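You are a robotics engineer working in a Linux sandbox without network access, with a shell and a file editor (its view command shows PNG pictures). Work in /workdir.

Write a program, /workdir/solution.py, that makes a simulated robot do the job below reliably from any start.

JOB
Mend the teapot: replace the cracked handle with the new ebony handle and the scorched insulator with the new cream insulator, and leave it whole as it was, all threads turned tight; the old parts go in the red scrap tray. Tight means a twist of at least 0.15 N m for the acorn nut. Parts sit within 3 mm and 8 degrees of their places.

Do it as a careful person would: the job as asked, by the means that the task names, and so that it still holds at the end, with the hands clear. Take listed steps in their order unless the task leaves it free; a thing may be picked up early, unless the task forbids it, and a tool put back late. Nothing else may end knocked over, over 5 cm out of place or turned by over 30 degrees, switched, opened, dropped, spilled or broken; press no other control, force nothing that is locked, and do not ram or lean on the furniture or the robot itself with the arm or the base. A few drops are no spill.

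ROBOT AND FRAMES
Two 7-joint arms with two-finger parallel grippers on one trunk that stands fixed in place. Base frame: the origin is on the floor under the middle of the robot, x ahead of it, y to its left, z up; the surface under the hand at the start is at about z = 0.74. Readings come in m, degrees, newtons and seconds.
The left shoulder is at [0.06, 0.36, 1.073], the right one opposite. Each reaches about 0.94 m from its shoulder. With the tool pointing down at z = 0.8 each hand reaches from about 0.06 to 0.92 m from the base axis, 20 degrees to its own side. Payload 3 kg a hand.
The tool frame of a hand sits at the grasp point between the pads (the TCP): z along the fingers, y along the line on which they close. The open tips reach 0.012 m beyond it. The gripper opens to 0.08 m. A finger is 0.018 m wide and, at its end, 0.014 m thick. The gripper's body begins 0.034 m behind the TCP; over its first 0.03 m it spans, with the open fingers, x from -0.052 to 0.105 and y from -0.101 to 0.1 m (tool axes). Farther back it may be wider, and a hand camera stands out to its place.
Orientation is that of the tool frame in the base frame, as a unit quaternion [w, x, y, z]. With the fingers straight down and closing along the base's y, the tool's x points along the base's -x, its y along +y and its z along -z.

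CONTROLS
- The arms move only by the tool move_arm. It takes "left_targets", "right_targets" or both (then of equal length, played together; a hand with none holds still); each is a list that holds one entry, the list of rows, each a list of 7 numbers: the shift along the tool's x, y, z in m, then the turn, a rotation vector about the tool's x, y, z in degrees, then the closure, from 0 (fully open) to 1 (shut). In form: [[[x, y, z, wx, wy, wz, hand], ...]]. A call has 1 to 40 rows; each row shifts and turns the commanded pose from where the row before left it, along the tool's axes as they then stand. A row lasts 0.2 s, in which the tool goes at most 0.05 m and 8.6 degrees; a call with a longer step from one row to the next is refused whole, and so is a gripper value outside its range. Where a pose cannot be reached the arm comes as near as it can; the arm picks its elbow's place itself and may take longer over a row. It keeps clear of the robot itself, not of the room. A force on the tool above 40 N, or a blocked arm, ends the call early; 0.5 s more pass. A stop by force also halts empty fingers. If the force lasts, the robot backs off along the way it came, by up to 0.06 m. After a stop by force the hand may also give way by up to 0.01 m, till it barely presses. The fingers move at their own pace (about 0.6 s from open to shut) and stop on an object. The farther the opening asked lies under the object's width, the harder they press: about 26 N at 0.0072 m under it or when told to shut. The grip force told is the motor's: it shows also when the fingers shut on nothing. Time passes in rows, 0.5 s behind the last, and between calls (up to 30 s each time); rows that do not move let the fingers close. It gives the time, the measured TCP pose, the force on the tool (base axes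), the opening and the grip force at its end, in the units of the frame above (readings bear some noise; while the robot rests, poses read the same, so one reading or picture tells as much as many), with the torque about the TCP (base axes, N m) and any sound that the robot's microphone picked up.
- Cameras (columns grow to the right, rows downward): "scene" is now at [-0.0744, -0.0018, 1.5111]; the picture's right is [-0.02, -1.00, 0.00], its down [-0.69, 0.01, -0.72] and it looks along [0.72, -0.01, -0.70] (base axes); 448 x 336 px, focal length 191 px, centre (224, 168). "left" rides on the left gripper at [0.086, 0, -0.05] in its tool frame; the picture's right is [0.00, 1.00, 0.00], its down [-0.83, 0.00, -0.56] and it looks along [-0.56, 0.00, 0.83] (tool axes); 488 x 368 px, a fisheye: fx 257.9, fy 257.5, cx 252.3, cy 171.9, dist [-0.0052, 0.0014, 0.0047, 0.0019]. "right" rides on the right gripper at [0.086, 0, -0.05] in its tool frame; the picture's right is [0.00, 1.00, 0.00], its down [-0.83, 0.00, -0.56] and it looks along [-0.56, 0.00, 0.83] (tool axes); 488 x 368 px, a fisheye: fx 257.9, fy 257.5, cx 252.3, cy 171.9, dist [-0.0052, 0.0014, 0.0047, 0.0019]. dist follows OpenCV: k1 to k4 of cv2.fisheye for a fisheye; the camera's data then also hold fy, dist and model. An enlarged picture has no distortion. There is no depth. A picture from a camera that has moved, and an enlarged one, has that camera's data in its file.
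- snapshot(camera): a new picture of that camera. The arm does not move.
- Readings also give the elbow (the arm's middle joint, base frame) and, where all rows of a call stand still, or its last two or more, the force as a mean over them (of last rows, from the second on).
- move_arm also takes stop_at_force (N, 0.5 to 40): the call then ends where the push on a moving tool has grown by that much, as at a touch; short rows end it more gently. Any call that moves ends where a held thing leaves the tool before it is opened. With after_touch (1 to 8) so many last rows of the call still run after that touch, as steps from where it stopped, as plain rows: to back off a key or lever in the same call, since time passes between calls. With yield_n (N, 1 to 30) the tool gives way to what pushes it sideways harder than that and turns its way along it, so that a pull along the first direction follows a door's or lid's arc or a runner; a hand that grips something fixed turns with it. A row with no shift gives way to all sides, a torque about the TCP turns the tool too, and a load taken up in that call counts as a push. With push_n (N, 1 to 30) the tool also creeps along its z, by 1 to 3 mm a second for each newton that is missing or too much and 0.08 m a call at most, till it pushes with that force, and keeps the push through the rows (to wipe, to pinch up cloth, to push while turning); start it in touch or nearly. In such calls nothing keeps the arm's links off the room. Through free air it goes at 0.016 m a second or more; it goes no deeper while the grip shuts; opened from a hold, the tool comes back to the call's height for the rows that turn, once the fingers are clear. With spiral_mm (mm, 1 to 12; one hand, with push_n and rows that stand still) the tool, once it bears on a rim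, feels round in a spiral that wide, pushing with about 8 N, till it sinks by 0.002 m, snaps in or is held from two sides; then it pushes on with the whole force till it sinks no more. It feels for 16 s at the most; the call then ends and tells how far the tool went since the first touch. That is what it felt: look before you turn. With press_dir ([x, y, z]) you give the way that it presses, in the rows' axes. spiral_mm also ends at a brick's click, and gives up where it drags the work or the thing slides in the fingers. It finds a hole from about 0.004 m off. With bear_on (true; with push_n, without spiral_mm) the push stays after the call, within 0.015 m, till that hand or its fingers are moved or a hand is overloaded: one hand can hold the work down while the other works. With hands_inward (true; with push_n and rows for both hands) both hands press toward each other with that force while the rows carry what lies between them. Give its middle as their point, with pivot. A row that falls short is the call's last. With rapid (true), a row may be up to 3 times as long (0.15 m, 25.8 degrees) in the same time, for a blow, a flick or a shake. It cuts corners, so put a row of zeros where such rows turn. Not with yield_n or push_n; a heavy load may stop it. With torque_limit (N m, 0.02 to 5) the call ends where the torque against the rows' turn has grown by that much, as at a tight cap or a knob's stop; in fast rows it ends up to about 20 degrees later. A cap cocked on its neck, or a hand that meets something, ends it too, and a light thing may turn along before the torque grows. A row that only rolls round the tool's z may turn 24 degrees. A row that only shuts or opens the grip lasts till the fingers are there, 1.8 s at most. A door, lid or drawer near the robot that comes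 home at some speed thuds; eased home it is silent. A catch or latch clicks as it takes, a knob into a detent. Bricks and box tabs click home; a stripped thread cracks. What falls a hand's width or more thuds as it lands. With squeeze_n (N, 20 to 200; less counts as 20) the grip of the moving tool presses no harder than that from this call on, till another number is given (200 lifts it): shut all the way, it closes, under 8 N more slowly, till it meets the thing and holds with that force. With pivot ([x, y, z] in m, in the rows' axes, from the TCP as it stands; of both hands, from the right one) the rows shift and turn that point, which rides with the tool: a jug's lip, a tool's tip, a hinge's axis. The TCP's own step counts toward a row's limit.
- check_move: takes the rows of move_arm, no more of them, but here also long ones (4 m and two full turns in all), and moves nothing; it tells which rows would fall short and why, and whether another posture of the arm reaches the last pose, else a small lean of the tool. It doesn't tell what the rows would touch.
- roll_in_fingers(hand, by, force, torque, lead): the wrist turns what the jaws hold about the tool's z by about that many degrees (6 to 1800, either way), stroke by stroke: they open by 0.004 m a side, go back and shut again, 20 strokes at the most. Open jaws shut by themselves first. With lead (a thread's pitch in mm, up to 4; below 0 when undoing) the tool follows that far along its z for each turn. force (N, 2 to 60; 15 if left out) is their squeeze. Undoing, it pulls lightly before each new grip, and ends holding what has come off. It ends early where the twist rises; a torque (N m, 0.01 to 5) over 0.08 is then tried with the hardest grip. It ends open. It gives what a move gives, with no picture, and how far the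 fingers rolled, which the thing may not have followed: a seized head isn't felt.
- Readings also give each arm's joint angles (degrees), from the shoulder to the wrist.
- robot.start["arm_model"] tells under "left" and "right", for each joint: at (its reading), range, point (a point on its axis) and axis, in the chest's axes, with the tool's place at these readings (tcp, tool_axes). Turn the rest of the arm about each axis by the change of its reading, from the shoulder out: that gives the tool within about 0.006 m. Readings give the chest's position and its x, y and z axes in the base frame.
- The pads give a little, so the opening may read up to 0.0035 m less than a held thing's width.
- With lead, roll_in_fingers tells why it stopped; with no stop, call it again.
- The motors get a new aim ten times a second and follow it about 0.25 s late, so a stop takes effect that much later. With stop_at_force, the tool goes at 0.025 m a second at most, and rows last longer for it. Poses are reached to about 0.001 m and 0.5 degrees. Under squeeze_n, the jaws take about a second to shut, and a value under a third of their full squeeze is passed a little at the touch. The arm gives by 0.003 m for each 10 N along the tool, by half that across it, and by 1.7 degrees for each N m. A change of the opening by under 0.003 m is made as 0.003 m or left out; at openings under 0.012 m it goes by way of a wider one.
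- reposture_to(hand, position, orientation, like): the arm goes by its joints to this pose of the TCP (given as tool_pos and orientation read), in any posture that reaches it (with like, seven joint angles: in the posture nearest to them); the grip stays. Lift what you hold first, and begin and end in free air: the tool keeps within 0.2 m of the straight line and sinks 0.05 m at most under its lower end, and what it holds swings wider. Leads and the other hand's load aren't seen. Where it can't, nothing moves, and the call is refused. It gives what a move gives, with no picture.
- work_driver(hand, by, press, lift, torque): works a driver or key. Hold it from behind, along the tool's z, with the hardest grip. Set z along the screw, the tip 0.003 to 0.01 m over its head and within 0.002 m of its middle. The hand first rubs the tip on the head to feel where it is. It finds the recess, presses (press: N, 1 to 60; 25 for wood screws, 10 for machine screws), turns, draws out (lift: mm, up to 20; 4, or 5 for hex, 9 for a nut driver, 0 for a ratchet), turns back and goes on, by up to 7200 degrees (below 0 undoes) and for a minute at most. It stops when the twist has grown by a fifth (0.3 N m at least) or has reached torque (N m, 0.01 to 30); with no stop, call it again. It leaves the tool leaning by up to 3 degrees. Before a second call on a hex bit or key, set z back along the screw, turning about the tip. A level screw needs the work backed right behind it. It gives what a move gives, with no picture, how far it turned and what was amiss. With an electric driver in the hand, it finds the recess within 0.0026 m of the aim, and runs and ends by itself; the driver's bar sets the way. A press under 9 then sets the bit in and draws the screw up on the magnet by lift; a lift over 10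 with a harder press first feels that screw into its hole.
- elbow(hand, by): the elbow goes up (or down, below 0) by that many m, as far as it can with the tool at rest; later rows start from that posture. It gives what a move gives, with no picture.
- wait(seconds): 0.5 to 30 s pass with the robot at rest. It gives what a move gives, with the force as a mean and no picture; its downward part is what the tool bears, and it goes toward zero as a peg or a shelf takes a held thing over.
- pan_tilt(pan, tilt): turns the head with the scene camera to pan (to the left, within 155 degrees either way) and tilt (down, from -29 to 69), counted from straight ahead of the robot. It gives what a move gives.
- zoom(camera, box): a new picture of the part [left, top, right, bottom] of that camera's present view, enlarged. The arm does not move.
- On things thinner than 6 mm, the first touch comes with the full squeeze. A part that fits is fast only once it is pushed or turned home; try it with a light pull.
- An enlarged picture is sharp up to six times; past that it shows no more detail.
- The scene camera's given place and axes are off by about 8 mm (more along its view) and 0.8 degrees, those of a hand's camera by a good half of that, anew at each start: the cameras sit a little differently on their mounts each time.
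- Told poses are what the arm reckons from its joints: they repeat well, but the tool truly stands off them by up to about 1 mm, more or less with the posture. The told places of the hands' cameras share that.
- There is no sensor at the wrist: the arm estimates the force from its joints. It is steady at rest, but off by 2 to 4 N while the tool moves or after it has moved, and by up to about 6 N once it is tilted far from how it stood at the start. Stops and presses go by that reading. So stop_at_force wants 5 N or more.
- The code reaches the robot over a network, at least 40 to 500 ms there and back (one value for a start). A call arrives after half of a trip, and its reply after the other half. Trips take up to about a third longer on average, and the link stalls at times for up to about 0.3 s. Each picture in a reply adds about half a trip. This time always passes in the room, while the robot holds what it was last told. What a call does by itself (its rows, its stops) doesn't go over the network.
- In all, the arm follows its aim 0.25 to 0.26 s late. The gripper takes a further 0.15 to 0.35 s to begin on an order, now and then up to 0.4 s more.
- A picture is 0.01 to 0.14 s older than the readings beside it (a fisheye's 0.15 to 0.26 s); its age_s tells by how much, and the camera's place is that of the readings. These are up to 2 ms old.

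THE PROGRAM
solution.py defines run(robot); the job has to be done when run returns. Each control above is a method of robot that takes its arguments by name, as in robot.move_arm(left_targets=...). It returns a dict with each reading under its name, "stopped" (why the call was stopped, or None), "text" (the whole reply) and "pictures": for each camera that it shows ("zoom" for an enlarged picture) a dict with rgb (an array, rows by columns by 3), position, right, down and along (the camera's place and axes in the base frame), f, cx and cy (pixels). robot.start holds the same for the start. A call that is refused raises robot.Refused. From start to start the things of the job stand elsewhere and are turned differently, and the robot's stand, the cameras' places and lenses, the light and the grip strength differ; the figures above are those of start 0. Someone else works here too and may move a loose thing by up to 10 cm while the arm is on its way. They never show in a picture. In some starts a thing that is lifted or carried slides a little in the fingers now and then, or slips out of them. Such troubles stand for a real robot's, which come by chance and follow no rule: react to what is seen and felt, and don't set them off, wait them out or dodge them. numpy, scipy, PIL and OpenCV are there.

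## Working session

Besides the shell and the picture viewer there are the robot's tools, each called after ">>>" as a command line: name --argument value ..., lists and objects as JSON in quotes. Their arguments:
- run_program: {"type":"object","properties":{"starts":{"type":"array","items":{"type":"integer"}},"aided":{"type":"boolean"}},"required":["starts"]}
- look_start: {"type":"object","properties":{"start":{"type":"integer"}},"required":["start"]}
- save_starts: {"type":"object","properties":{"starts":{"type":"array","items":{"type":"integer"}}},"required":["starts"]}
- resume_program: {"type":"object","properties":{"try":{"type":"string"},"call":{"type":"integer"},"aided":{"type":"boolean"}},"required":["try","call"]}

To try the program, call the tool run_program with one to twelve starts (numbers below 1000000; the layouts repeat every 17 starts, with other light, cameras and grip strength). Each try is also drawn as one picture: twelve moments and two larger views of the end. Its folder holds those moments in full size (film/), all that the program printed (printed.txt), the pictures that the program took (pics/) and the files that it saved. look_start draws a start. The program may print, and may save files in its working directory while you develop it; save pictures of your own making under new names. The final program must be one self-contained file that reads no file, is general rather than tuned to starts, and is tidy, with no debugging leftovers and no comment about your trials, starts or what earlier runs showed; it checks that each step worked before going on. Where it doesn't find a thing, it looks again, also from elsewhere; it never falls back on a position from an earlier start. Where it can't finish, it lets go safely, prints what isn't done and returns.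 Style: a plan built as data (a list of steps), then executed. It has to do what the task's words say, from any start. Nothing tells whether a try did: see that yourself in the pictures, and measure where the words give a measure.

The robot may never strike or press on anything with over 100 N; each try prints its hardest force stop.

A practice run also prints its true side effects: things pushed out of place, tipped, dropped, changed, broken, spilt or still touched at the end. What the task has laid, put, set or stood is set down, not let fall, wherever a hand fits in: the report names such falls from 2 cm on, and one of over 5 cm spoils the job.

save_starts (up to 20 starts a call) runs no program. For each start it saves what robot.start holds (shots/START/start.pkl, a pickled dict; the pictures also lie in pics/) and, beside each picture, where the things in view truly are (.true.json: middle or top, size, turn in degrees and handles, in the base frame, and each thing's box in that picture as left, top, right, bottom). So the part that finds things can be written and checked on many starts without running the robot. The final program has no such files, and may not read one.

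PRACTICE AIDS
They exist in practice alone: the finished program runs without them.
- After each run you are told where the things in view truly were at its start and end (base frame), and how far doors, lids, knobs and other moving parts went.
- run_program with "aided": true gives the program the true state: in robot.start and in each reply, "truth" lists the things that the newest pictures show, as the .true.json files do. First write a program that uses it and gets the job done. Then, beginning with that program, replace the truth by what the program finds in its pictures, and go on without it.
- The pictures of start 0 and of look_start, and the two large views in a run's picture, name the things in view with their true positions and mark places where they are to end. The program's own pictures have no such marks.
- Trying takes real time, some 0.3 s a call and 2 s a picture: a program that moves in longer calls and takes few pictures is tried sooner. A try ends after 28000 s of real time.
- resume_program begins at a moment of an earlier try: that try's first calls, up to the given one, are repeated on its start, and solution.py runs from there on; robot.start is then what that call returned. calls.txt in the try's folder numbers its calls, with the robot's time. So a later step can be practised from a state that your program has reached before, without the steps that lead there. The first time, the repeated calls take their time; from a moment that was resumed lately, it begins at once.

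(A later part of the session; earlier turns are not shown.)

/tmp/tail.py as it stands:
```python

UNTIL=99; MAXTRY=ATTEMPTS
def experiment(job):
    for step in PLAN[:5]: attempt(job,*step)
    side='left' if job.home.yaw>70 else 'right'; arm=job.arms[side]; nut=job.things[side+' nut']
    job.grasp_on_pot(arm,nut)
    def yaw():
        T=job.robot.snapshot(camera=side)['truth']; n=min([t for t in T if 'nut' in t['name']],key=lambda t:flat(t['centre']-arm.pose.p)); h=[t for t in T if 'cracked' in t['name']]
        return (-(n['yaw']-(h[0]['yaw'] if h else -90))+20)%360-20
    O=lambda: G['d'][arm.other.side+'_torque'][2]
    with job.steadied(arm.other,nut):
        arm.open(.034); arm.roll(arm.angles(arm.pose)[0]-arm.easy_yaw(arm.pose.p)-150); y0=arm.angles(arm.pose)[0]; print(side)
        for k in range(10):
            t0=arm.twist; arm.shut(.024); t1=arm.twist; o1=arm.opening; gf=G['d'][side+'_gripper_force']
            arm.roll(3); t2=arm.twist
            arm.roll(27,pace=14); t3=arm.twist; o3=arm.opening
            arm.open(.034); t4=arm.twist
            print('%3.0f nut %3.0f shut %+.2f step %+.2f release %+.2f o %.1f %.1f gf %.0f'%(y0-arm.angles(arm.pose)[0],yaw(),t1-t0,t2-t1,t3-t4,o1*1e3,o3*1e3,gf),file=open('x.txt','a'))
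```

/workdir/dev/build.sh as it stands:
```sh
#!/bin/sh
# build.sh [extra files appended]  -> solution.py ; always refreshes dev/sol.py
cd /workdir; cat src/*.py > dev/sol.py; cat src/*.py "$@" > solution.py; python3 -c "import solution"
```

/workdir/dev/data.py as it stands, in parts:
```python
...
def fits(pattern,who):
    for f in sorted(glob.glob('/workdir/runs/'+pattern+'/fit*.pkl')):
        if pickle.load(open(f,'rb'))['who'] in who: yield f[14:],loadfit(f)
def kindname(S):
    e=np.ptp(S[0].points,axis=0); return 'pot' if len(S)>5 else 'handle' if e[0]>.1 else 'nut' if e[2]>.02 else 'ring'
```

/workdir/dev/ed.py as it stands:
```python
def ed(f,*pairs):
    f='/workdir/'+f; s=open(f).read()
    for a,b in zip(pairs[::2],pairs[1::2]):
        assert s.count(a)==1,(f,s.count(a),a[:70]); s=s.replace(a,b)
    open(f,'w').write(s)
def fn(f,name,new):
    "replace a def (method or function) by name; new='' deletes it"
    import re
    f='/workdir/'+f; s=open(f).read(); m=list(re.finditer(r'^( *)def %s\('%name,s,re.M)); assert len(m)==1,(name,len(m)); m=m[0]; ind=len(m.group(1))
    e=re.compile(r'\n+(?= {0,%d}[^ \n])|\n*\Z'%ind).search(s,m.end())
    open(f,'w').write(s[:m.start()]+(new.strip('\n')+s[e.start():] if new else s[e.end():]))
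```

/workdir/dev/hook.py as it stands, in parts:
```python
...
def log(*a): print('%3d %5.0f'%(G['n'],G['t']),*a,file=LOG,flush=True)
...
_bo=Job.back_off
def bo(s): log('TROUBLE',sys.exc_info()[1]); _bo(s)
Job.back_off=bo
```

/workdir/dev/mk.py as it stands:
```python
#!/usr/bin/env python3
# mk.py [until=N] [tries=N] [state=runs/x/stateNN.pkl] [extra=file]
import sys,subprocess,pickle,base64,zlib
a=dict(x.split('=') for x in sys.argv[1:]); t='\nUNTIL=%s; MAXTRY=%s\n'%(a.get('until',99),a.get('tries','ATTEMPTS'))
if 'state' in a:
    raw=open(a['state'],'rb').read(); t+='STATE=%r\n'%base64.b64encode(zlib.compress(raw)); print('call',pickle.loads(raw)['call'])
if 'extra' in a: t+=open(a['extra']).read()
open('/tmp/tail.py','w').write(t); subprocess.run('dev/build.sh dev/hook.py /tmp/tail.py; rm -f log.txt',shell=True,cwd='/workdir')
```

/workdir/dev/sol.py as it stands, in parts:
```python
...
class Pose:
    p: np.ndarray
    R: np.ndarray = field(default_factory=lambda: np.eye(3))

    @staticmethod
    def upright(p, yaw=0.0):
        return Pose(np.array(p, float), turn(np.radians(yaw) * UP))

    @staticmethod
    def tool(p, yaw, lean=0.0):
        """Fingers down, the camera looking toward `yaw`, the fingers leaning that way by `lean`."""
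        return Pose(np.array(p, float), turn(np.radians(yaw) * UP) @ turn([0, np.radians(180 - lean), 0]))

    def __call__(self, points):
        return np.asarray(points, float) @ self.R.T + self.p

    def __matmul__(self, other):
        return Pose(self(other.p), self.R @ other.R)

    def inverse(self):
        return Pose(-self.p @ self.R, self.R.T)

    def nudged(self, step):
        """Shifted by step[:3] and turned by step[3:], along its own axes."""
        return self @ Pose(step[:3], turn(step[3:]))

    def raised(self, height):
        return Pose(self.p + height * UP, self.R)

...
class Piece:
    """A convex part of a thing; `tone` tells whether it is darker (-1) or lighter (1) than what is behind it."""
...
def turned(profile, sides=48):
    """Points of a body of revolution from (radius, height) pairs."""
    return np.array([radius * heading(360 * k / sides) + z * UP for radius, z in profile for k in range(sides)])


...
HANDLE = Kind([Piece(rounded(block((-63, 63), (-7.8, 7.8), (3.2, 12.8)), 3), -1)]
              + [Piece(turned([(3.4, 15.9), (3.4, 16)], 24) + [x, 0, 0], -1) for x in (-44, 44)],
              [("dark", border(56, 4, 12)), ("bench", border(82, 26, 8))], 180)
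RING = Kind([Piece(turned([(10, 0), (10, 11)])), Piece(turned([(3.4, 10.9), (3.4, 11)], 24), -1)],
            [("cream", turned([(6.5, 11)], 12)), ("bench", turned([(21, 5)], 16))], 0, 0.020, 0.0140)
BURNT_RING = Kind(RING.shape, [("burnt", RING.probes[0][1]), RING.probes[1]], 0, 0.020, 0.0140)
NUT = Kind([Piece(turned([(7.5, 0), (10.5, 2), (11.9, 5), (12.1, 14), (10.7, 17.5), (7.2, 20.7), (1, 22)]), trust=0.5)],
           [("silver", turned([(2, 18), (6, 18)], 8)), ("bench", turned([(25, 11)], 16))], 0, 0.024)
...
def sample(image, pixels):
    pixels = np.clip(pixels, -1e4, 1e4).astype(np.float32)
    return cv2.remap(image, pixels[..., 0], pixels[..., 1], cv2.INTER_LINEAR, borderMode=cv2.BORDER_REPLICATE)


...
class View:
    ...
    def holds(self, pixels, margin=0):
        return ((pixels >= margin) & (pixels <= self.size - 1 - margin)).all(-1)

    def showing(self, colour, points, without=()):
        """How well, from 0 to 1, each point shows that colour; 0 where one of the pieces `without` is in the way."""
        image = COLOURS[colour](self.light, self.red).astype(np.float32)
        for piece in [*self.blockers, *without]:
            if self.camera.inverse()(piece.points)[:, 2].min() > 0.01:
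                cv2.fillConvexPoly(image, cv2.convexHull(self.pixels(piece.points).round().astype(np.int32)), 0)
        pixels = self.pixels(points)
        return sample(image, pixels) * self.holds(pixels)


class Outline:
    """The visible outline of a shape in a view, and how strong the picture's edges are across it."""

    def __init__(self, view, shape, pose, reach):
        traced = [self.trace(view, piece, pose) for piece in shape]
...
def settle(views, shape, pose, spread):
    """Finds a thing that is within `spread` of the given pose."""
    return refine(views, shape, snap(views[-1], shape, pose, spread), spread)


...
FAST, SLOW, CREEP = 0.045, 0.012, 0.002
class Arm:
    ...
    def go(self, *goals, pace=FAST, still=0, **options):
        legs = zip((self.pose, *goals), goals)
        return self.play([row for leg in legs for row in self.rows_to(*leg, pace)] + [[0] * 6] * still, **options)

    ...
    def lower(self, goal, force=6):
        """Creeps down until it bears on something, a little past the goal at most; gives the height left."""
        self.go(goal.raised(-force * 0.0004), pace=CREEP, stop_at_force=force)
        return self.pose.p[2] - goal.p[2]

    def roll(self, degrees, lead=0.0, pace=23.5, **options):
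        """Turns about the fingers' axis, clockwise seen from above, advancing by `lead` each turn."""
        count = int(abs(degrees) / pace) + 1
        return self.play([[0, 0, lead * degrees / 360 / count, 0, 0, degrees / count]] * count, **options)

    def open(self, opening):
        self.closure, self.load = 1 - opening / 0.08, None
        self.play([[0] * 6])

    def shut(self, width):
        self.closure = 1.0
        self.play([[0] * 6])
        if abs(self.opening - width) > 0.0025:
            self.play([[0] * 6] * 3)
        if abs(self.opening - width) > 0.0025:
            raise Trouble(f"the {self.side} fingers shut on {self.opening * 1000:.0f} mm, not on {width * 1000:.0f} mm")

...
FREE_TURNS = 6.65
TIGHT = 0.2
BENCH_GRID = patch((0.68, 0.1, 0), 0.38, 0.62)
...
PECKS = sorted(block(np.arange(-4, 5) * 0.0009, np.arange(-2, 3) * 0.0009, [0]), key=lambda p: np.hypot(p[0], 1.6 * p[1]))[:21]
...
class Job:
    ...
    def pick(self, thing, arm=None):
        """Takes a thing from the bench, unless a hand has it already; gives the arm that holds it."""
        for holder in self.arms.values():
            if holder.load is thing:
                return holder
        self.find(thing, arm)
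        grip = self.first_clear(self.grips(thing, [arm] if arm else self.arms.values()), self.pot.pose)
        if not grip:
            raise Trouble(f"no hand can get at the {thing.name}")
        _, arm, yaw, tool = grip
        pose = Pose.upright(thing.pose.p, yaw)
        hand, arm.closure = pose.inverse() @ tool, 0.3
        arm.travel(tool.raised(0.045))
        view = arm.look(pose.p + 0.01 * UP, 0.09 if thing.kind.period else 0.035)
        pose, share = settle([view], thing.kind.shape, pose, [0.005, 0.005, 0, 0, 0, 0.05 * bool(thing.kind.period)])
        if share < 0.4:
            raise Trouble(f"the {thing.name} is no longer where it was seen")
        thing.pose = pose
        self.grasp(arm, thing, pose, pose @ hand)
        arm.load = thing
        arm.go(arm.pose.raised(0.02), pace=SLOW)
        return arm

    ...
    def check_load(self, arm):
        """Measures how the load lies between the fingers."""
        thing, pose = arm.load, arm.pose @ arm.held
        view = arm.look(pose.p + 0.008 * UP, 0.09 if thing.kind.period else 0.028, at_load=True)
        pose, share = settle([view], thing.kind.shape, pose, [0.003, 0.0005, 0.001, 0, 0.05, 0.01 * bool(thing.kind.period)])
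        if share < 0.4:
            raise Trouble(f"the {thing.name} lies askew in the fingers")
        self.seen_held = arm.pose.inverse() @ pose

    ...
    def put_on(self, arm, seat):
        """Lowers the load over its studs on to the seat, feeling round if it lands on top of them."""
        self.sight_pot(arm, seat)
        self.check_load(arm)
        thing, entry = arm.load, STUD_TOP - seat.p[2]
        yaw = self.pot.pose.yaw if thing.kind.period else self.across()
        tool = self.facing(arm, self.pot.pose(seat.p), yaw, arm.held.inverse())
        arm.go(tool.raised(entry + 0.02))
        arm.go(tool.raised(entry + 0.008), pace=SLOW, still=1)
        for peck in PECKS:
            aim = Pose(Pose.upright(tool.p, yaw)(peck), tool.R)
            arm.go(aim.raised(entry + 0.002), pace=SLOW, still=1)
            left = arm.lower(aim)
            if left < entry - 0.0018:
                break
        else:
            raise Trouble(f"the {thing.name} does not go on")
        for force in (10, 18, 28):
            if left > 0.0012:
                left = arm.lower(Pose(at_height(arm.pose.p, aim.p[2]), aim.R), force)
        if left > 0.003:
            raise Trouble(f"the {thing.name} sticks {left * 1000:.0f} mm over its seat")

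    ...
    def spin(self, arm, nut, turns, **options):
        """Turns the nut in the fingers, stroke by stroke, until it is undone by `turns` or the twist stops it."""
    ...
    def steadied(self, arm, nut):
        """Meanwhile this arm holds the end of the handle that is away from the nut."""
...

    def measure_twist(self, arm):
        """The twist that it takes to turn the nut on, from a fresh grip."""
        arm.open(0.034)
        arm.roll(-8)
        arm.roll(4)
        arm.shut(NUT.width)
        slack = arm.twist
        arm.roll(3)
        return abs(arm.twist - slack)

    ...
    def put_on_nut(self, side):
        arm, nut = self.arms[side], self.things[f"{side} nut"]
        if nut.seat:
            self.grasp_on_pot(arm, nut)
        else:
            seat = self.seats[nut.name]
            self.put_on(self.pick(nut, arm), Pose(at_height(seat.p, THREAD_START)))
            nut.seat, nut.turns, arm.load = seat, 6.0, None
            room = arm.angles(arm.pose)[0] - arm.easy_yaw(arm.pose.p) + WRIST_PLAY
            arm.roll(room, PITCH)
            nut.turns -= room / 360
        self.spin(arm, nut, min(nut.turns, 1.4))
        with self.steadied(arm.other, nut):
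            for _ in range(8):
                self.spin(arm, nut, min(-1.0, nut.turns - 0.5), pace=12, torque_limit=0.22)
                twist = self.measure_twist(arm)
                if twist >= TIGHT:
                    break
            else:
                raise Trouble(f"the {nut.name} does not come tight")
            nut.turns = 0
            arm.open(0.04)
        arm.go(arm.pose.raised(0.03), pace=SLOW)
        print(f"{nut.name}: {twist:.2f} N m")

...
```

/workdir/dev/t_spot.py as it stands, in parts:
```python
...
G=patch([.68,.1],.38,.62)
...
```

```bash
cd /workdir && cat > /tmp/e.py <<'EOF'
from ed import *
ed('src/10_shapes.py','Piece(turned([(10, 0), (10, 11)])), Piece(turned([(3.4, 10.9), (3.4, 11)], 24), -1)],',
 'Piece(turned([(9.6, 0), (10.4, 0.7), (10.4, 10.3), (9.6, 11)])), Piece(turned([(3.4, 10.9), (3.4, 11)], 24), -1)],',
 '(10.5, 2), (11.9, 5)','(10.2, 2.3), (11.9, 5.2)')
ed('src/20_vision.py','''        return sample(image, pixels) * self.holds(pixels)
''','''        return sample(image, pixels) * self.holds(pixels)

    def shows(self, kind, pose):
        """Whether the colour of such a thing is seen at that pose."""
        colour, points = kind.probes[0]
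        return self.showing(colour, pose(points / 1000)[None]).mean() > 0.4
''')
ed('src/40_job.py','''        pose, share = settle([view], thing.kind.shape, pose, [0.005, 0.005, 0, 0, 0, 0.05 * bool(thing.kind.period)])
        if share < 0.4:''','''        pose, _ = settle([view], thing.kind.shape, pose, [0.005, 0.005, 0, 0, 0, 0.05 * bool(thing.kind.period)])
        if not view.shows(thing.kind, pose):''',
'TIGHT = 0.2','TIGHT = 0.16',
'''        for peck in PECKS:
            aim = Pose(Pose.upright(tool.p, yaw)(peck), tool.R)
            arm.go(aim.raised(entry + 0.002), pace=SLOW, still=1)
            left = arm.lower(aim)
            if left < entry - 0.0018:
                break
''','''
        def peck(shift):
            aim = Pose(Pose.upright(tool.p, yaw)(shift), tool.R)
            arm.go(aim.raised(entry + 0.0025), pace=SLOW, still=1)
            return arm.lower(aim)

        if thing.kind is NUT:
            entry = peck([0, 0.004, 0])
        for shift in PECKS:
            left = peck(shift)
            if left < entry - 0.0018:
                break
''','aim.p[2]), aim.R), force)','tool.p[2]), tool.R), force)',
'''            if left > 0.0012:
''','''            if left > 0.0015 and thing.kind is not NUT:
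''',
'[0.003, 0.0005, 0.001, 0, 0.05, 0.01 * bool','[0.005, 0.0005, 0.005, 0, 0.1, 0.01 * bool',
'''        self.spin(arm, nut, min(nut.turns, 1.4))
        with self.steadied(arm.other, nut):
            for _ in range(8):
                self.spin(arm, nut, min(-1.0, nut.turns - 0.5), pace=12, torque_limit=0.22)
                twist = self.measure_twist(arm)
''','''        self.spin(arm, nut, min(nut.turns, 0.8))
        with self.steadied(arm.other, nut):
            for _ in range(3):
                self.spin(arm, nut, min(-1.6, nut.turns - 0.75))
                twist = np.mean([self.tighten(arm) for _ in range(4)])
''')
fn('src/40_job.py','measure_twist','''
    @staticmethod
    def tighten(arm):
        """A short stroke from a fresh grip; gives the twist with which the nut resists it."""
        arm.open(0.034)
        arm.roll(-26)
        arm.roll(4)
        arm.shut(NUT.width)
        slack = arm.twist
        arm.roll(3)
        twist = arm.twist - slack
        arm.roll(28)
        return twist
''')
ed('dev/hook.py',"def bo(s): log('TROUBLE',sys.exc_info()[1]); _bo(s)",
'''def bo(s):
    log('TROUBLE',sys.exc_info()[1])
    for c in('left','right'):
        s.robot.snapshot(camera=c); cv2.imwrite('trouble%03d.jpg'%G['n'],G['pic']['rgb'][...,::-1]); log('   T',tt(G['truth']))
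    _bo(s)
def tt(T): return '; '.join('%s %d,%d,%d %d/%d'%(t['name'][:5],*[round(c*1e3) for c in t['centre']],t['yaw'],t['tilt']) for t in T if 'centre' in t and any(n in t['name'] for n in('nut','handle','insul')))''')
EOF
PYTHONPATH=dev python3 /tmp/e.py && python3 dev/mk.py tries=2 && cd dev && cat > t1.py <<'EOF'
from data import *; import sol,sys
from sol import *
K=dict(nut=NUT,ring=RING,handle=HANDLE)
for f,d in fits('01[78]_*',('check_load','pick')):
    k=kindname(d['shape']); v=d['views'][0]
    if d['who']=='pick':
        c,p=K[k].probes[0]; print(f,k,'shows',v.showing(c,d['pose'](p/1000)[None]).mean()); continue
    P,q=settle([v],K[k].shape,d['prior'],[0.005, 0.0005, 0.005, 0, 0.1, 0.01*(k=='handle')]); D=d['prior'].inverse()@P
    print(f,k,'%.2f'%q,(D([0,0,.011])*1e3-[0,0,11]).round(1),Rotation.from_matrix(D.R).as_rotvec(degrees=True).round(1))
EOF
python3 t1.py; python3 t_spot.py 2>&1 | tail -5
```

```text
017_start0/fit034.pkl ring shows 1.0
017_start0/fit037.pkl ring 0.92 [-0.1 -0.3  0.5] [-0.   0.1  0. ]
017_start0/fit039.pkl handle shows 1.0
017_start0/fit042.pkl handle 0.93 [-0.2 -0.2 -1.4] [-0.  -0.1 -0.1]
017_start0/fit044.pkl nut shows 1.0
017_start0/fit047.pkl nut 0.79 [-0.6 -0.2  0.7] [ 0.  -1.6 -0. ]
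017_start0/fit049.pkl nut shows 1.0
017_start0/fit052.pkl nut 0.79 [-1.4 -0.1  0.4] [ 0.  -0.6  0. ]
017_start13/fit039.pkl ring shows 1.0
017_start13/fit042.pkl ring 0.90 [-0.3  0.1  0.4] [ 0.   0.1 -0. ]
017_start13/fit044.pkl handle shows 1.0
017_start13/fit047.pkl handle 0.95 [ 0.4 -0.  -0.3] [ 0.  -0.2 -0.1]
017_start13/fit049.pkl nut shows 1.0
017_start13/fit052.pkl nut 0.75 [-0.9 -0.   0.6] [ 0.  -2.2  0. ]
017_start13/fit054.pkl nut shows 1.0
017_start13/fit057.pkl nut 0.68 [-1.3  0.1  1. ] [ 0.  -1.9 -0. ]
017_start7/fit034.pkl ring shows 1.0
017_start7/fit037.pkl ring 0.80 [0.3 0.1 1.3] [ 0.  -0.4  0. ]
017_start7/fit039.pkl handle shows 0.8202241
017_start7/fit042.pkl handle 0.96 [-0.4  0.1  0.6] [-0.  -0.1 -0.2]
017_start7/fit044.pkl nut shows 1.0
017_start7/fit047.pkl nut 0.74 [-1.5  0.3  1.4] [-0.   0.9  0. ]
017_start7/fit049.pkl nut shows 1.0
10 pot  10  -0 | ebony  16  -0 | cream  14   0 | red s  15  -0 3.2s || pot   5   1 pot  15   1 bar   5  -0 rin   4   0 tra  15  -0 
12 pot  29   0 | ebony  20   1 | cream  27   0 | red s  14   0 2.9s || pot   8   1 pot   6   1 bar   8   1 rin   4   0 tra   6   0 
13 pot  10  -0 | ebony  24  -0 | cream  none   | red s  16  -1 3.1s || pot   1   0 pot   5   0 bar   3  -0 rin   2   0 tra   5   0 
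15 pot  16  -1 | ebony  17  -1 | cream  15   0 | red s  16  -1 2.7s || pot   3   0 pot   6  -0 bar   3  -0 rin   6   0 tra   8  -0 
16 pot  10   1 | ebony  17   0 | cream  15   0 | red s   9   0 2.8s || pot   7 -179 pot   4   1 bar   6   0 rin   7   0 tra   3   1 
```

```bash
cd /workdir && sed -i 's/(10.2, 2.3), (11.9, 5.2)/(10.4, 2.15), (11.9, 5.2)/' src/10_shapes.py && python3 dev/mk.py tries=2
```

```text
(no output)
```

>>> run_program --starts '[1,2,3,4,5,6,8,9,10,12,15,16]' --aided true

```text
start 1: the program ran to its end; ended at 936 s after 539 calls; force stops 0; side effects: none; picture: runs/019_start1/film.png
truly, at the start (base frame, m): silver teapot middle [0.726, -0.056, 0.822], turned -95.0 degrees; cream insulator middle [0.517, 0.112, 0.745], turned 123.0 degrees; cream insulator middle [0.72, -0.125, 0.873], turned -95.0 degrees; ebony handle middle [0.615, 0.273, 0.748], turned 34.0 degrees; acorn nut middle [0.728, -0.037, 0.906], turned -95.0 degrees; acorn nut middle [0.72, -0.125, 0.906], turned -95.0 degrees; cracked handle middle [0.724, -0.081, 0.887], turned -95.0 degrees; scorched insulator middle [0.728, -0.037, 0.873], turned -95.0 degrees; pot scrap top [0.7, -0.29, 0.744], turned -93.0 degrees; red scrap tray middle [0.7, -0.29, 0.752], turned -93.0 degrees
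truly, at the end (base frame, m): silver teapot middle [0.727, -0.056, 0.822], turned -97.0 degrees; cream insulator middle [0.729, -0.038, 0.873], turned 139.0 degrees; cream insulator middle [0.718, -0.125, 0.873], turned -99.0 degrees; ebony handle middle [0.724, -0.082, 0.887], turned -96.0 degrees; acorn nut middle [0.729, -0.037, 0.906], turned 126.0 degrees; acorn nut middle [0.719, -0.125, 0.906], turned -59.0 degrees; cracked handle middle [0.716, -0.291, 0.752], turned -93.0 degrees; scorched insulator middle [0.673, -0.319, 0.749], turned -93.0 degrees; pot scrap top [0.7, -0.29, 0.744], turned -93.0 degrees; drip pan middle [0.535, 0.57, 0.745], turned -90.0 degrees; drip pan middle [0.535, 0.66, 0.745], turned -90.0 degrees; candle cup middle [0.625, 0.58, 0.758], turned -90.0 degrees; candle cup middle [0.625, 0.655, 0.758], turned -90.0 degrees
left nut: 0.17 N m
right nut: 0.18 N m
wall 2381 cpu 13

start 2: the program ran to its end; ended at 480 s after 219 calls; force stops 0; side effects: none; picture: runs/019_start2/film.png
truly, at the start (base frame, m): silver teapot middle [0.71, 0.094, 0.822], turned -101.0 degrees; cream insulator middle [0.79, -0.059, 0.745], turned -45.0 degrees; cream insulator middle [0.696, 0.026, 0.873], turned -101.0 degrees; ebony handle middle [0.726, 0.339, 0.748], turned 100.0 degrees; acorn nut middle [0.714, 0.112, 0.906], turned -101.0 degrees; acorn nut middle [0.696, 0.026, 0.906], turned -101.0 degrees; cracked handle middle [0.705, 0.069, 0.887], turned -101.0 degrees; scorched insulator middle [0.714, 0.112, 0.873], turned -101.0 degrees; pot scrap top [0.75, -0.24, 0.744], turned -93.0 degrees; red scrap tray middle [0.75, -0.24, 0.752], turned -93.0 degrees
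truly, at the end (base frame, m): silver teapot middle [0.667, 0.065, 0.822], turned -87.0 degrees; cream insulator middle [0.79, -0.059, 0.745], turned -45.0 degrees; cream insulator middle [0.671, -0.003, 0.873], turned -87.0 degrees; ebony handle middle [0.726, 0.339, 0.748], turned 100.0 degrees; acorn nut middle [0.6, 0.32, 0.751], turned -7.0 degrees; acorn nut middle [0.602, -0.185, 0.751], turned -125.0 degrees; cracked handle middle [0.765, -0.238, 0.752], turned -93.0 degrees; scorched insulator middle [0.723, -0.27, 0.749], turned -64.0 degrees; pot scrap top [0.75, -0.24, 0.744], turned -93.0 degrees; teapot leaflet middle [0.98, 0.01, 0.873], turned -96.0 degrees; red scrap tray middle [0.75, -0.24, 0.752], turned -93.0 degrees; drip pan middle [0.585, 0.62, 0.745], turned -90.0 degrees; drip pan middle [0.585, 0.71, 0.745], turned -90.0 degrees
fit the new insulator: no hand can get at the new insulator
fit the new insulator: no hand can get at the new insulator
FAILED 9 fit the new insulator
wall 915 cpu 10

start 3: the program ran to its end; ended at 434 s after 217 calls; force stops 0; side effects: none; picture: runs/019_start3/film.png
truly, at the start (base frame, m): silver teapot middle [0.533, 0.243, 0.822], turned -115.0 degrees; cream insulator middle [0.678, 0.219, 0.745], turned -81.0 degrees; cream insulator middle [0.504, 0.18, 0.873], turned -115.0 degrees; ebony handle middle [0.56, 0.417, 0.748], turned 163.0 degrees; acorn nut middle [0.541, 0.26, 0.906], turned -115.0 degrees; acorn nut middle [0.504, 0.18, 0.906], turned -115.0 degrees; cracked handle middle [0.522, 0.22, 0.887], turned -115.0 degrees; scorched insulator middle [0.541, 0.26, 0.873], turned -115.0 degrees; pot scrap top [0.65, -0.14, 0.744], turned -93.0 degrees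; red scrap tray middle [0.65, -0.14, 0.752], turned -93.0 degrees
truly, at the end (base frame, m): silver teapot middle [0.558, 0.184, 0.822], turned -80.0 degrees; cream insulator middle [0.678, 0.219, 0.745], turned -81.0 degrees; cream insulator middle [0.571, 0.117, 0.873], turned -80.0 degrees; ebony handle middle [0.56, 0.417, 0.748], turned 163.0 degrees; acorn nut middle [0.498, 0.546, 0.751], turned -14.0 degrees; acorn nut middle [0.499, -0.02, 0.751], turned -141.0 degrees; cracked handle middle [0.664, -0.141, 0.752], turned -92.0 degrees; scorched insulator middle [0.623, -0.17, 0.749], turned -94.0 degrees; pot scrap top [0.65, -0.14, 0.744], turned -93.0 degrees; teapot leaflet middle [0.868, 0.224, 0.873], turned -94.0 degrees; red scrap tray middle [0.65, -0.14, 0.752], turned -93.0 degrees
fit the new insulator: no hand can get at the new insulator
fit the new insulator: no hand can get at the new insulator
FAILED 9 fit the new insulator
wall 932 cpu 10

start 4: the program ran to its end; ended at 456 s after 223 calls; force stops 0; side effects: none; picture: runs/019_start4/film.png
truly, at the start (base frame, m): silver teapot middle [0.731, 0.005, 0.822], turned -143.0 degrees; cream insulator middle [0.883, 0.093, 0.745], turned 171.0 degrees; cream insulator middle [0.676, -0.037, 0.873], turned -143.0 degrees; ebony handle middle [0.727, 0.354, 0.748], turned 108.0 degrees; acorn nut middle [0.746, 0.016, 0.906], turned -143.0 degrees; acorn nut middle [0.676, -0.037, 0.906], turned -143.0 degrees; cracked handle middle [0.711, -0.011, 0.887], turned -143.0 degrees; scorched insulator middle [0.746, 0.016, 0.873], turned -143.0 degrees; pot scrap top [0.8, -0.24, 0.744], turned -93.0 degrees
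truly, at the end (base frame, m): silver teapot middle [0.656, -0.013, 0.822], turned -86.0 degrees; cream insulator middle [0.883, 0.093, 0.745], turned 171.0 degrees; cream insulator middle [0.662, -0.081, 0.873], turned -86.0 degrees; ebony handle middle [0.727, 0.354, 0.748], turned 108.0 degrees; acorn nut middle [0.64, 0.239, 0.751], turned -11.0 degrees; acorn nut middle [0.641, -0.26, 0.751], turned -133.0 degrees; cracked handle middle [0.815, -0.241, 0.752], turned -94.0 degrees; scorched insulator middle [0.773, -0.269, 0.749], turned -92.0 degrees; pot scrap top [0.8, -0.24, 0.744], turned -93.0 degrees; teapot leaflet middle [1.102, 0.102, 0.873], turned -96.0 degrees; red scrap tray middle [0.8, -0.24, 0.752], turned -93.0 degrees
fit the new insulator: the left arm falls short
fit the new insulator: the left arm falls short
FAILED 9 fit the new insulator
wall 883 cpu 10

start 5: the program ran to its end; ended at 481 s after 215 calls; force stops 0; side effects: none; picture: runs/019_start5/film.png
truly, at the start (base frame, m): silver teapot middle [0.718, 0.114, 0.822], turned -113.0 degrees; cream insulator middle [0.56, 0.162, 0.745], turned 17.0 degrees; cream insulator middle [0.691, 0.05, 0.873], turned -113.0 degrees; ebony handle middle [0.494, 0.363, 0.748], turned -150.0 degrees; acorn nut middle [0.725, 0.131, 0.906], turned -113.0 degrees; acorn nut middle [0.691, 0.05, 0.906], turned -113.0 degrees; cracked handle middle [0.708, 0.09, 0.887], turned -113.0 degrees; scorched insulator middle [0.725, 0.131, 0.873], turned -113.0 degrees; pot scrap top [0.65, -0.14, 0.744], turned -93.0 degrees; red scrap tray middle [0.65, -0.14, 0.752], turned -93.0 degrees
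truly, at the end (base frame, m): silver teapot middle [0.641, 0.094, 0.822], turned -88.0 degrees; cream insulator middle [0.56, 0.162, 0.745], turned 17.0 degrees; cream insulator middle [0.643, 0.026, 0.873], turned -88.0 degrees; ebony handle middle [0.494, 0.363, 0.748], turned -150.0 degrees; acorn nut middle [0.561, 0.299, 0.751], turned -20.0 degrees; acorn nut middle [0.483, -0.119, 0.751], turned -124.0 degrees; cracked handle middle [0.663, -0.142, 0.752], turned -93.0 degrees; scorched insulator middle [0.624, -0.171, 0.749], turned -95.0 degrees; pot scrap top [0.65, -0.14, 0.744], turned -93.0 degrees; red scrap tray middle [0.65, -0.14, 0.752], turned -93.0 degrees
fit the new insulator: no hand can get at the new insulator
fit the new insulator: no hand can get at the new insulator
FAILED 9 fit the new insulator
wall 885 cpu 10

start 6: the program ran to its end; ended at 518 s after 236 calls; force stops 0; side effects: none; picture: runs/019_start6/film.png
truly, at the start (base frame, m): silver teapot middle [0.647, -0.043, 0.822], turned -31.0 degrees; cream insulator middle [0.52, 0.225, 0.745], turned -100.0 degrees; cream insulator middle [0.706, -0.079, 0.873], turned -31.0 degrees; ebony handle middle [0.664, 0.186, 0.748], turned 1.0 degrees; acorn nut middle [0.631, -0.033, 0.906], turned -31.0 degrees; acorn nut middle [0.706, -0.079, 0.906], turned -31.0 degrees; cracked handle middle [0.668, -0.056, 0.887], turned -31.0 degrees; scorched insulator middle [0.631, -0.033, 0.873], turned -31.0 degrees; pot scrap top [0.65, -0.29, 0.744], turned -93.0 degrees; red scrap tray middle [0.65, -0.29, 0.752], turned -93.0 degrees
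truly, at the end (base frame, m): silver teapot middle [0.659, -0.026, 0.822], turned -89.0 degrees; cream insulator middle [0.659, -0.007, 0.873], turned -83.0 degrees; cream insulator middle [0.66, -0.094, 0.873], turned -88.0 degrees; ebony handle middle [0.664, 0.186, 0.748], turned 1.0 degrees; acorn nut middle [0.561, 0.12, 0.751], turned -24.0 degrees; acorn nut middle [0.521, -0.239, 0.751], turned -128.0 degrees; cracked handle middle [0.665, -0.292, 0.752], turned -93.0 degrees; scorched insulator middle [0.623, -0.319, 0.749], turned -116.0 degrees; pot scrap top [0.65, -0.29, 0.744], turned -93.0 degrees
fit the ebony handle: no hand can get at the ebony handle
fit the ebony handle: no hand can get at the ebony handle
FAILED 10 fit the ebony handle
wall 980 cpu 11

start 8: the program ran to its end; ended at 999 s after 545 calls; force stops 0; side effects: none; picture: runs/019_start8/film.png
truly, at the start (base frame, m): silver teapot middle [0.651, 0.247, 0.822], turned -114.0 degrees; cream insulator middle [0.746, 0.417, 0.745], turned -7.0 degrees; cream insulator middle [0.623, 0.184, 0.873], turned -114.0 degrees; ebony handle middle [0.615, 0.523, 0.748], turned -116.0 degrees; acorn nut middle [0.659, 0.264, 0.906], turned -114.0 degrees; acorn nut middle [0.623, 0.184, 0.906], turned -114.0 degrees; cracked handle middle [0.641, 0.224, 0.887], turned -114.0 degrees; scorched insulator middle [0.659, 0.264, 0.873], turned -114.0 degrees; pot scrap top [0.7, -0.09, 0.744], turned -93.0 degrees
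truly, at the end (base frame, m): silver teapot middle [0.651, 0.247, 0.822], turned -114.0 degrees; cream insulator middle [0.658, 0.264, 0.873], turned -35.0 degrees; cream insulator middle [0.622, 0.184, 0.873], turned -114.0 degrees; ebony handle middle [0.641, 0.224, 0.887], turned 66.0 degrees; acorn nut middle [0.659, 0.264, 0.906], turned 90.0 degrees; acorn nut middle [0.622, 0.184, 0.906], turned -75.0 degrees; cracked handle middle [0.714, -0.091, 0.752], turned -93.0 degrees; scorched insulator middle [0.672, -0.119, 0.749], turned -92.0 degrees; pot scrap top [0.7, -0.09, 0.744], turned -93.0 degrees; drip pan middle [0.535, 0.77, 0.745], turned -90.0 degrees
left nut: 0.25 N m
right nut: 0.18 N m
wall 2120 cpu 24

start 9: the program ran to its end; ended at 501 s after 239 calls; force stops 0; side effects: none; picture: runs/019_start9/film.png
truly, at the start (base frame, m): silver teapot middle [0.592, 0.084, 0.822], turned -50.0 degrees; cream insulator middle [0.442, 0.134, 0.745], turned -105.0 degrees; cream insulator middle [0.637, 0.032, 0.873], turned -50.0 degrees; ebony handle middle [0.581, 0.299, 0.748], turned 8.0 degrees; acorn nut middle [0.58, 0.099, 0.906], turned -50.0 degrees; acorn nut middle [0.637, 0.032, 0.906], turned -50.0 degrees; cracked handle middle [0.608, 0.065, 0.887], turned -50.0 degrees; scorched insulator middle [0.58, 0.099, 0.873], turned -50.0 degrees; pot scrap top [0.65, -0.19, 0.744], turned -93.0 degrees; red scrap tray middle [0.65, -0.19, 0.752], turned -93.0 degrees
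truly, at the end (base frame, m): silver teapot middle [0.609, 0.092, 0.822], turned -86.0 degrees; cream insulator middle [0.607, 0.11, 0.873], turned -69.0 degrees; cream insulator middle [0.613, 0.024, 0.873], turned -85.0 degrees; ebony handle middle [0.581, 0.299, 0.748], turned 8.0 degrees; acorn nut middle [0.521, 0.38, 0.751], turned -4.0 degrees; acorn nut middle [0.5, -0.12, 0.751], turned -125.0 degrees; cracked handle middle [0.666, -0.192, 0.752], turned -93.0 degrees; scorched insulator middle [0.624, -0.219, 0.749], turned -93.0 degrees; pot scrap top [0.65, -0.19, 0.744], turned -93.0 degrees; candle cup middle [0.575, 0.68, 0.758], turned -90.0 degrees; drip pan middle [0.485, 0.67, 0.745], turned -90.0 degrees
fit the ebony handle: no hand can get at the ebony handle
fit the ebony handle: no hand can get at the ebony handle
FAILED 10 fit the ebony handle
wall 923 cpu 11

start 10: the program ran to its end; ended at 923 s after 495 calls; force stops 0; side effects: none; picture: runs/019_start10/film.png
truly, at the start (base frame, m): silver teapot middle [0.578, 0.149, 0.822], turned -80.0 degrees; cream insulator middle [0.419, 0.256, 0.745], turned 172.0 degrees; ebony handle middle [0.687, 0.388, 0.748], turned 91.0 degrees; acorn nut middle [0.575, 0.167, 0.906], turned -80.0 degrees; acorn nut middle [0.591, 0.081, 0.906], turned -80.0 degrees; cracked handle middle [0.583, 0.124, 0.887], turned -80.0 degrees; pot scrap top [0.6, -0.09, 0.744], turned -93.0 degrees; red scrap tray middle [0.6, -0.09, 0.752], turned -93.0 degrees
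truly, at the end (base frame, m): silver teapot middle [0.581, 0.152, 0.822], turned -86.0 degrees; cream insulator middle [0.579, 0.171, 0.873], turned -173.0 degrees; cream insulator middle [0.586, 0.083, 0.873], turned -85.0 degrees; ebony handle middle [0.582, 0.126, 0.887], turned -85.0 degrees; acorn nut middle [0.579, 0.171, 0.906], turned 37.0 degrees; acorn nut middle [0.585, 0.083, 0.906], turned -78.0 degrees; cracked handle middle [0.615, -0.09, 0.752], turned -91.0 degrees; scorched insulator middle [0.573, -0.12, 0.749], turned -119.0 degrees; pot scrap top [0.6, -0.09, 0.744], turned -93.0 degrees; drip pan middle [0.435, 0.77, 0.745], turned -90.0 degrees; candle cup middle [0.525, 0.78, 0.758], turned -90.0 degrees
left nut: 0.26 N m
right nut: 0.32 N m
wall 2326 cpu 13

start 12: the program ran to its end; ended at 447 s after 219 calls; force stops 0; side effects: none; picture: runs/019_start12/film.png
truly, at the start (base frame, m): silver teapot middle [0.615, 0.131, 0.822], turned -81.0 degrees; cream insulator middle [0.438, 0.393, 0.745], turned -10.0 degrees; cream insulator middle [0.627, 0.062, 0.873], turned -81.0 degrees; ebony handle middle [0.594, 0.47, 0.748], turned -93.0 degrees; acorn nut middle [0.612, 0.149, 0.906], turned -81.0 degrees; acorn nut middle [0.627, 0.062, 0.906], turned -81.0 degrees; cracked handle middle [0.619, 0.106, 0.887], turned -81.0 degrees; scorched insulator middle [0.612, 0.149, 0.873], turned -81.0 degrees; pot scrap top [0.6, -0.14, 0.744], turned -93.0 degrees; red scrap tray middle [0.6, -0.14, 0.752], turned -93.0 degrees
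truly, at the end (base frame, m): silver teapot middle [0.617, 0.125, 0.822], turned -84.0 degrees; cream insulator middle [0.438, 0.393, 0.745], turned -10.0 degrees; cream insulator middle [0.625, 0.056, 0.873], turned -83.0 degrees; ebony handle middle [0.594, 0.47, 0.748], turned -93.0 degrees; acorn nut middle [0.52, 0.32, 0.751], turned -20.0 degrees; acorn nut middle [0.525, -0.126, 0.754], turned 59.0 degrees; cracked handle middle [0.62, 0.099, 0.887], turned -83.0 degrees; scorched insulator middle [0.616, 0.143, 0.873], turned -84.0 degrees; pot scrap top [0.602, -0.14, 0.744], turned -93.0 degrees; drip pan middle [0.435, 0.72, 0.745], turned -90.0 degrees; candle cup middle [0.525, 0.73, 0.758], turned -90.0 degrees; gilt nozzle middle [0.61, 0.73, 0.751], turned -90.0 degrees; candle cup middle [0.525, 0.805, 0.758], turned -90.0 degrees; red candle middle [0.695, 0.75, 0.785], turned -90.0 degrees; drip pan middle [0.435, 0.81, 0.745], turned -90.0 degrees
take off the right nut: the right nut has left the fingers
lay the cracked handle in the tray: the cracked handle has left the fingers
lay the cracked handle in the tray: no hand can get at the cracked handle
FAILED 7 lay the cracked handle in the tray
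wall 817 cpu 11

start 15: the program ran to its end; ended at 360 s after 178 calls; force stops 0; side effects: none; picture: runs/019_start15/film.png
truly, at the start (base frame, m): silver teapot middle [0.705, 0.151, 0.822], turned -121.0 degrees; cream insulator middle [0.81, -0.028, 0.745], turned -143.0 degrees; cream insulator middle [0.67, 0.092, 0.873], turned -121.0 degrees; ebony handle middle [0.854, 0.374, 0.748], turned 177.0 degrees; acorn nut middle [0.715, 0.167, 0.906], turned -121.0 degrees; acorn nut middle [0.67, 0.092, 0.906], turned -121.0 degrees; cracked handle middle [0.692, 0.13, 0.887], turned -121.0 degrees; scorched insulator middle [0.715, 0.167, 0.873], turned -121.0 degrees; pot scrap top [0.8, -0.24, 0.744], turned -93.0 degrees
truly, at the end (base frame, m): silver teapot middle [0.645, 0.105, 0.822], turned -154.0 degrees; cream insulator middle [0.81, -0.028, 0.745], turned -143.0 degrees; cream insulator middle [0.583, 0.074, 0.873], turned -154.0 degrees; ebony handle middle [0.854, 0.374, 0.748], turned 177.0 degrees; acorn nut middle [0.659, 0.34, 0.751], turned -50.0 degrees; acorn nut middle [0.583, 0.074, 0.906], turned -154.0 degrees; cracked handle middle [0.622, 0.094, 0.887], turned -154.0 degrees; scorched insulator middle [0.662, 0.113, 0.873], turned -154.0 degrees; pot scrap top [0.8, -0.24, 0.744], turned -93.0 degrees; teapot leaflet middle [1.067, 0.073, 0.873], turned -92.0 degrees
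take off the right nut: the left fingers shut on 0 mm, not on 22 mm
take off the right nut: the left fingers shut on 0 mm, not on 22 mm
FAILED 6 take off the right nut
wall 666 cpu 10

start 16: the program ran to its end; ended at 477 s after 217 calls; force stops 0; side effects: none; picture: runs/019_start16/film.png
truly, at the start (base frame, m): silver teapot middle [0.679, 0.247, 0.822], turned -45.0 degrees; cream insulator middle [0.585, 0.017, 0.745], turned -91.0 degrees; cream insulator middle [0.729, 0.198, 0.873], turned -45.0 degrees; ebony handle middle [0.915, 0.439, 0.748], turned 33.0 degrees; acorn nut middle [0.666, 0.26, 0.906], turned -45.0 degrees; acorn nut middle [0.729, 0.198, 0.906], turned -45.0 degrees; cracked handle middle [0.697, 0.229, 0.887], turned -45.0 degrees; scorched insulator middle [0.666, 0.26, 0.873], turned -45.0 degrees; pot scrap top [0.7, -0.14, 0.744], turned -93.0 degrees; red scrap tray middle [0.7, -0.14, 0.752], turned -93.0 degrees
truly, at the end (base frame, m): silver teapot middle [0.564, 0.175, 0.822], turned -85.0 degrees; cream insulator middle [0.585, 0.017, 0.745], turned -91.0 degrees; cream insulator middle [0.569, 0.106, 0.873], turned -86.0 degrees; ebony handle middle [0.915, 0.439, 0.748], turned 33.0 degrees; acorn nut middle [0.56, 0.42, 0.751], turned -29.0 degrees; acorn nut middle [0.54, -0.08, 0.751], turned -149.0 degrees; cracked handle middle [0.712, -0.14, 0.752], turned -93.0 degrees; scorched insulator middle [0.673, -0.169, 0.749], turned -69.0 degrees; pot scrap top [0.7, -0.14, 0.744], turned -93.0 degrees; red scrap tray middle [0.7, -0.14, 0.752], turned -93.0 degrees; teapot leaflet middle [0.975, 0.022, 0.873], turned -100.0 degrees
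fit the new insulator: no hand can get at the new insulator
fit the new insulator: no hand can get at the new insulator
FAILED 9 fit the new insulator
wall 993 cpu 10
```

```bash
cd /workdir
cat > dev/lg.sh <<'EOF'
#!/bin/sh
# lg.sh folder firststep laststep : compact log
awk "/===== $2 /,/===== $(($3+1)) /" /workdir/runs/$1/log.txt | sed -e 's/stopped in row.*//' -e 's/  */ /g' | cut -c1-${4:-170}
EOF
chmod +x dev/lg.sh; dev/lg.sh 019_start12 6 7 | grep -v -E "spin/" | sed -n '14,200p'
```

```text
114 254 L steadied/shut [619.1 162.6 885. ] y-87 o22.0 F [ 1.4 -2.9 -1.2] Tz 0.29
119 263 L steadied/open [619.1 162. 885. ] y-87 o44.8 F [ 1. -3.6 -0.6] Tz 0.16
120 268 L steadied/go [ 410.3 580.9 1121.1] y0 o44.8 F [ 2.6 -1.8 -0.6] Tz 0.14
154 342 R lift_off/go [624.4 55.8 915.6] y-134 o24.4 F [-1.1 1.6 0.4] Tz -0.03
155 342 FIT lift_off [21] [620.4 99.8 741.7] yaw 95.0 q0.52
155 342 T cream 624,56,873 -84/0; acorn 624,56,912 66/0; crack 619,99,887 -84/0; scorc 615,143,873 -84/0
156 344 R lift_off/go [624.1 56. 920.2] y-134 o24.4 F [-2.2 0.7 -1.5] Tz 0.03
157 344 FIT lift_off [22] [619.3 99.5 741.1] yaw 95.9 q0.79
157 344 T cream 624,56,873 -84/0; acorn 624,56,917 66/0; crack 619,99,887 -84/0; scorc 615,143,873 -84/0
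158 346 R lift_off/go [624.9 55.7 932.6] y-134 o24.4 F [-1.9 1.7 -1.3] Tz -0.08
159 352 R travel/go [480.1 -80.5 989.8] y34 o24.4 F [-1.7 -0.1 -0.7] Tz -0.05
160 354 R travel/go [480.3 -80.7 903.3] y34 o0.0 F [-2.6 0.4 2.4] Tz -0.04 STOP 
160 354 TROUBLE the right nut has left the fingers
161 354 T cream 438,393,745 -10/0; cream 624,56,873 -84/0; ebony 594,470,748 -93/0; acorn 520,320,751 -20/0; acorn 525,-126,754 60/48; crack 619,99,887 -84/0; scorc 615,1
162 354 T cream 438,393,745 -10/0; cream 624,56,873 -84/0; ebony 594,470,748 -93/0; acorn 520,320,751 -20/0; acorn 525,-126,754 59/48; crack 619,99,887 -84/0; scorc 615,1
163 356 R back_off/open [480.2 -80.7 903.7] y34 o40.0 F [-2.4 -0.2 1.6] Tz -0.08
164 359 R back_off/go [480.7 -80.7 989.6] y34 o40.0 F [-0.1 2.6 -2.7] Tz -0.09
164 359 ===== 7 lay the cracked handle in the tray
165 362 R travel/go [623.1 99.7 990.3] y-37 o56.0 F [-2. 1.1 -0.8] Tz -0.02
166 364 R travel/go [622.3 99.4 948.8] y-36 o56.0 F [-2.6 -0.6 -1.7] Tz -0.15
168 368 R sight_pot/go [622.4 99. 948.8] y43 o56.0 F [-2.4 0.8 -0.6] Tz -0.07
169 368 FIT sight_pot [23, 24] [619.1 99.2 740. ] yaw 96.1 q0.89
169 368 T cream 624,56,873 -84/0; crack 619,99,887 -84/0; scorc 615,143,873 -84/0
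170 371 R grasp_on_pot/go [618.8 100. 948.1] y96 o56.0 F [-2.7 3.4 -1.2] Tz 0.0
171 373 R grasp/go [617.9 99.2 911.7] y96 o44.0 F [-3.3 2.4 0.7] Tz -0.04
172 374 R grasp/go [620. 99. 893.5] y96 o44.0 F [-3.4 -0.7 -0.1] Tz -0.05
173 376 R grasp/shut [620. 99.1 893.8] y96 o21.6 F [-3.2 -0.7 -0.1] Tz -0.05
174 378 R lift_off/go [620. 99.1 893.8] y96 o21.6 F [-3.3 -0.7 -0.1] Tz -0.05
175 378 FIT lift_off [25] [619.1 99.1 740. ] yaw 96.3 q0.84
175 378 T cream 625,56,873 -84/0; crack 620,99,887 -84/0; scorc 616,143,873 -84/0
176 380 R lift_off/go [619.7 98.8 898.4] y96 o21.6 F [-4.8 1.2 -1.2] Tz 0.04
177 380 FIT lift_off [26] [619. 99.2 740.1] yaw 96.1 q0.81
177 380 T cream 625,56,873 -84/0; crack 620,99,891 -84/1; scorc 616,143,873 -84/0
178 382 R lift_off/go [620.3 99.3 926.3] y96 o0.0 F [-0.4 -0.6 -1.6] Tz -0.07 STOP 
178 382 TROUBLE the cracked handle has left the fingers
179 382 T cream 438,393,745 -10/0; cream 625,56,873 -83/0; ebony 594,470,748 -93/0; acorn 520,320,751 -20/0; acorn 525,-126,754 59/48; crack 620,99,887 -83/0; scorc 616,1
180 382 T cream 438,393,745 -10/0; cream 625,56,873 -83/0; ebony 594,470,748 -93/0; acorn 520,320,751 -20/0; acorn 525,-126,754 59/48; crack 620,99,887 -83/0; scorc 616,1
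181 384 R back_off/open [620.2 99.3 926.3] y96 o40.0 F [-0.5 -0.6 -1.6] Tz -0.07
182 386 R back_off/go [620.2 99. 989.8] y96 o40.0 F [-1.1 0.4 -0.9] Tz 0.15
183 389 R travel/go [589.8 74.4 990.1] y39 o40.0 F [-4.3 2.2 1.3] Tz -0.04
184 391 R travel/go [589.1 74. 990.4] y40 o40.0 F [-0.1 1. 1.9] Tz -0.08
185 391 SPOT cracked handle [27] False
186 396 R park/go [ 409.5 -578.7 1120.9] y0 o40.0 F [-4. 0.9 0.3] Tz -0.14
191 398 SPOT cracked handle [29, 30, 31] False
192 404 L travel/go [739.2 110.5 988.7] y-20 o44.8 F [0.6 0.8 0.3] Tz 0.22
193 405 L travel/go [742. 113.7 989.7] y-20 o44.8 F [-1. -2.2 0.7] Tz 0.1
194 405 SPOT cracked handle [32] False
195 409 L travel/go [580.9 265.8 990.6] y-10 o44.8 F [ 0.4 -0.9 -2.3] Tz 0.15
196 411 L travel/go [578.7 266.7 989.3] y-10 o44.8 F [ 1.3 0. -1. ] Tz 0.24
197 411 SPOT cracked handle [33] False
198 414 L park/go [ 410.6 580.3 1120.3] y0 o44.8 F [ 2.5 -1.2 -1.4] Tz 0.17
199 418 R travel/go [584.4 -80.4 986.4] y28 o40.0 F [-1.1 0. -0.2] Tz -0.07
200 420 R travel/go [583.9 -81.4 990.4] y28 o40.0 F [-1.2 1.5 -2.1] Tz -0.11
201 420 SPOT cracked handle [34] False
202 423 R travel/go [432.4 69. 990.2] y49 o40.0 F [-1.6 1.7 -0.6] Tz -0.03
203 424 R travel/go [432.7 69. 990.1] y49 o40.0 F [-2.2 0. 1.4] Tz 0.07
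204 424 SPOT cracked handle [35] False
205 427 R travel/go [ 459.4 -305.1 991.6] y8 o40.0 F [-1.9 -0.4 -1. ] Tz -0.16
206 429 R travel/go [ 460.4 -305.9 989.6] y8 o40.0 F [-3.1 1.4 0.9] Tz 0.06
207 429 SPOT cracked handle [36] False
208 432 R travel/go [466.7 -72.3 992.7] y35 o40.0 F [-0.6 1.6 -0.3] Tz -0.03
209 433 R travel/go [466.9 -73.2 989.8] y35 o40.0 F [-2.9 2.1 1.5] Tz -0.07
210 433 SPOT cracked handle [37] False
211 436 R travel/go [476. 168.3 988.5] y52 o40.0 F [-1.3 2.7 0.2] Tz -0.07
212 437 R travel/go [475.6 168.1 989.7] y52 o40.0 F [-0.7 0.8 -1.1] Tz 0.07
213 437 SPOT cracked handle [38] False
214 442 R park/go [ 413.6 -580.6 1114.9] y0 o40.0 F [-2.3 0.8 0.9] Tz 0.04
215 444 L travel/go [460. 442.3 988.4] y11 o44.8 F [ 1.2 -0.4 -0.6] Tz 0.33
216 446 L travel/go [461.1 442.4 989.7] y11 o44.8 F [ 1. 0.4 -0.5] Tz 0.29
217 446 SPOT cracked handle [39] [595.5 470.1 740. ] yaw 87.5
217 446 TROUBLE no hand can get at the cracked handle
218 446 T cream 438,393,745 -10/0; cream 625,56,873 -83/0; ebony 594,470,748 -93/0; acorn 520,320,751 -20/0; acorn 525,-126,754 59/48; crack 620,99,887 -83/0; scorc 616,1
219 446 T cream 438,393,745 -10/0; cream 625,56,873 -83/0; ebony 594,470,748 -93/0; acorn 520,320,751 -20/0; acorn 525,-126,754 59/48; crack 620,99,887 -83/0; scorc 616,1
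```

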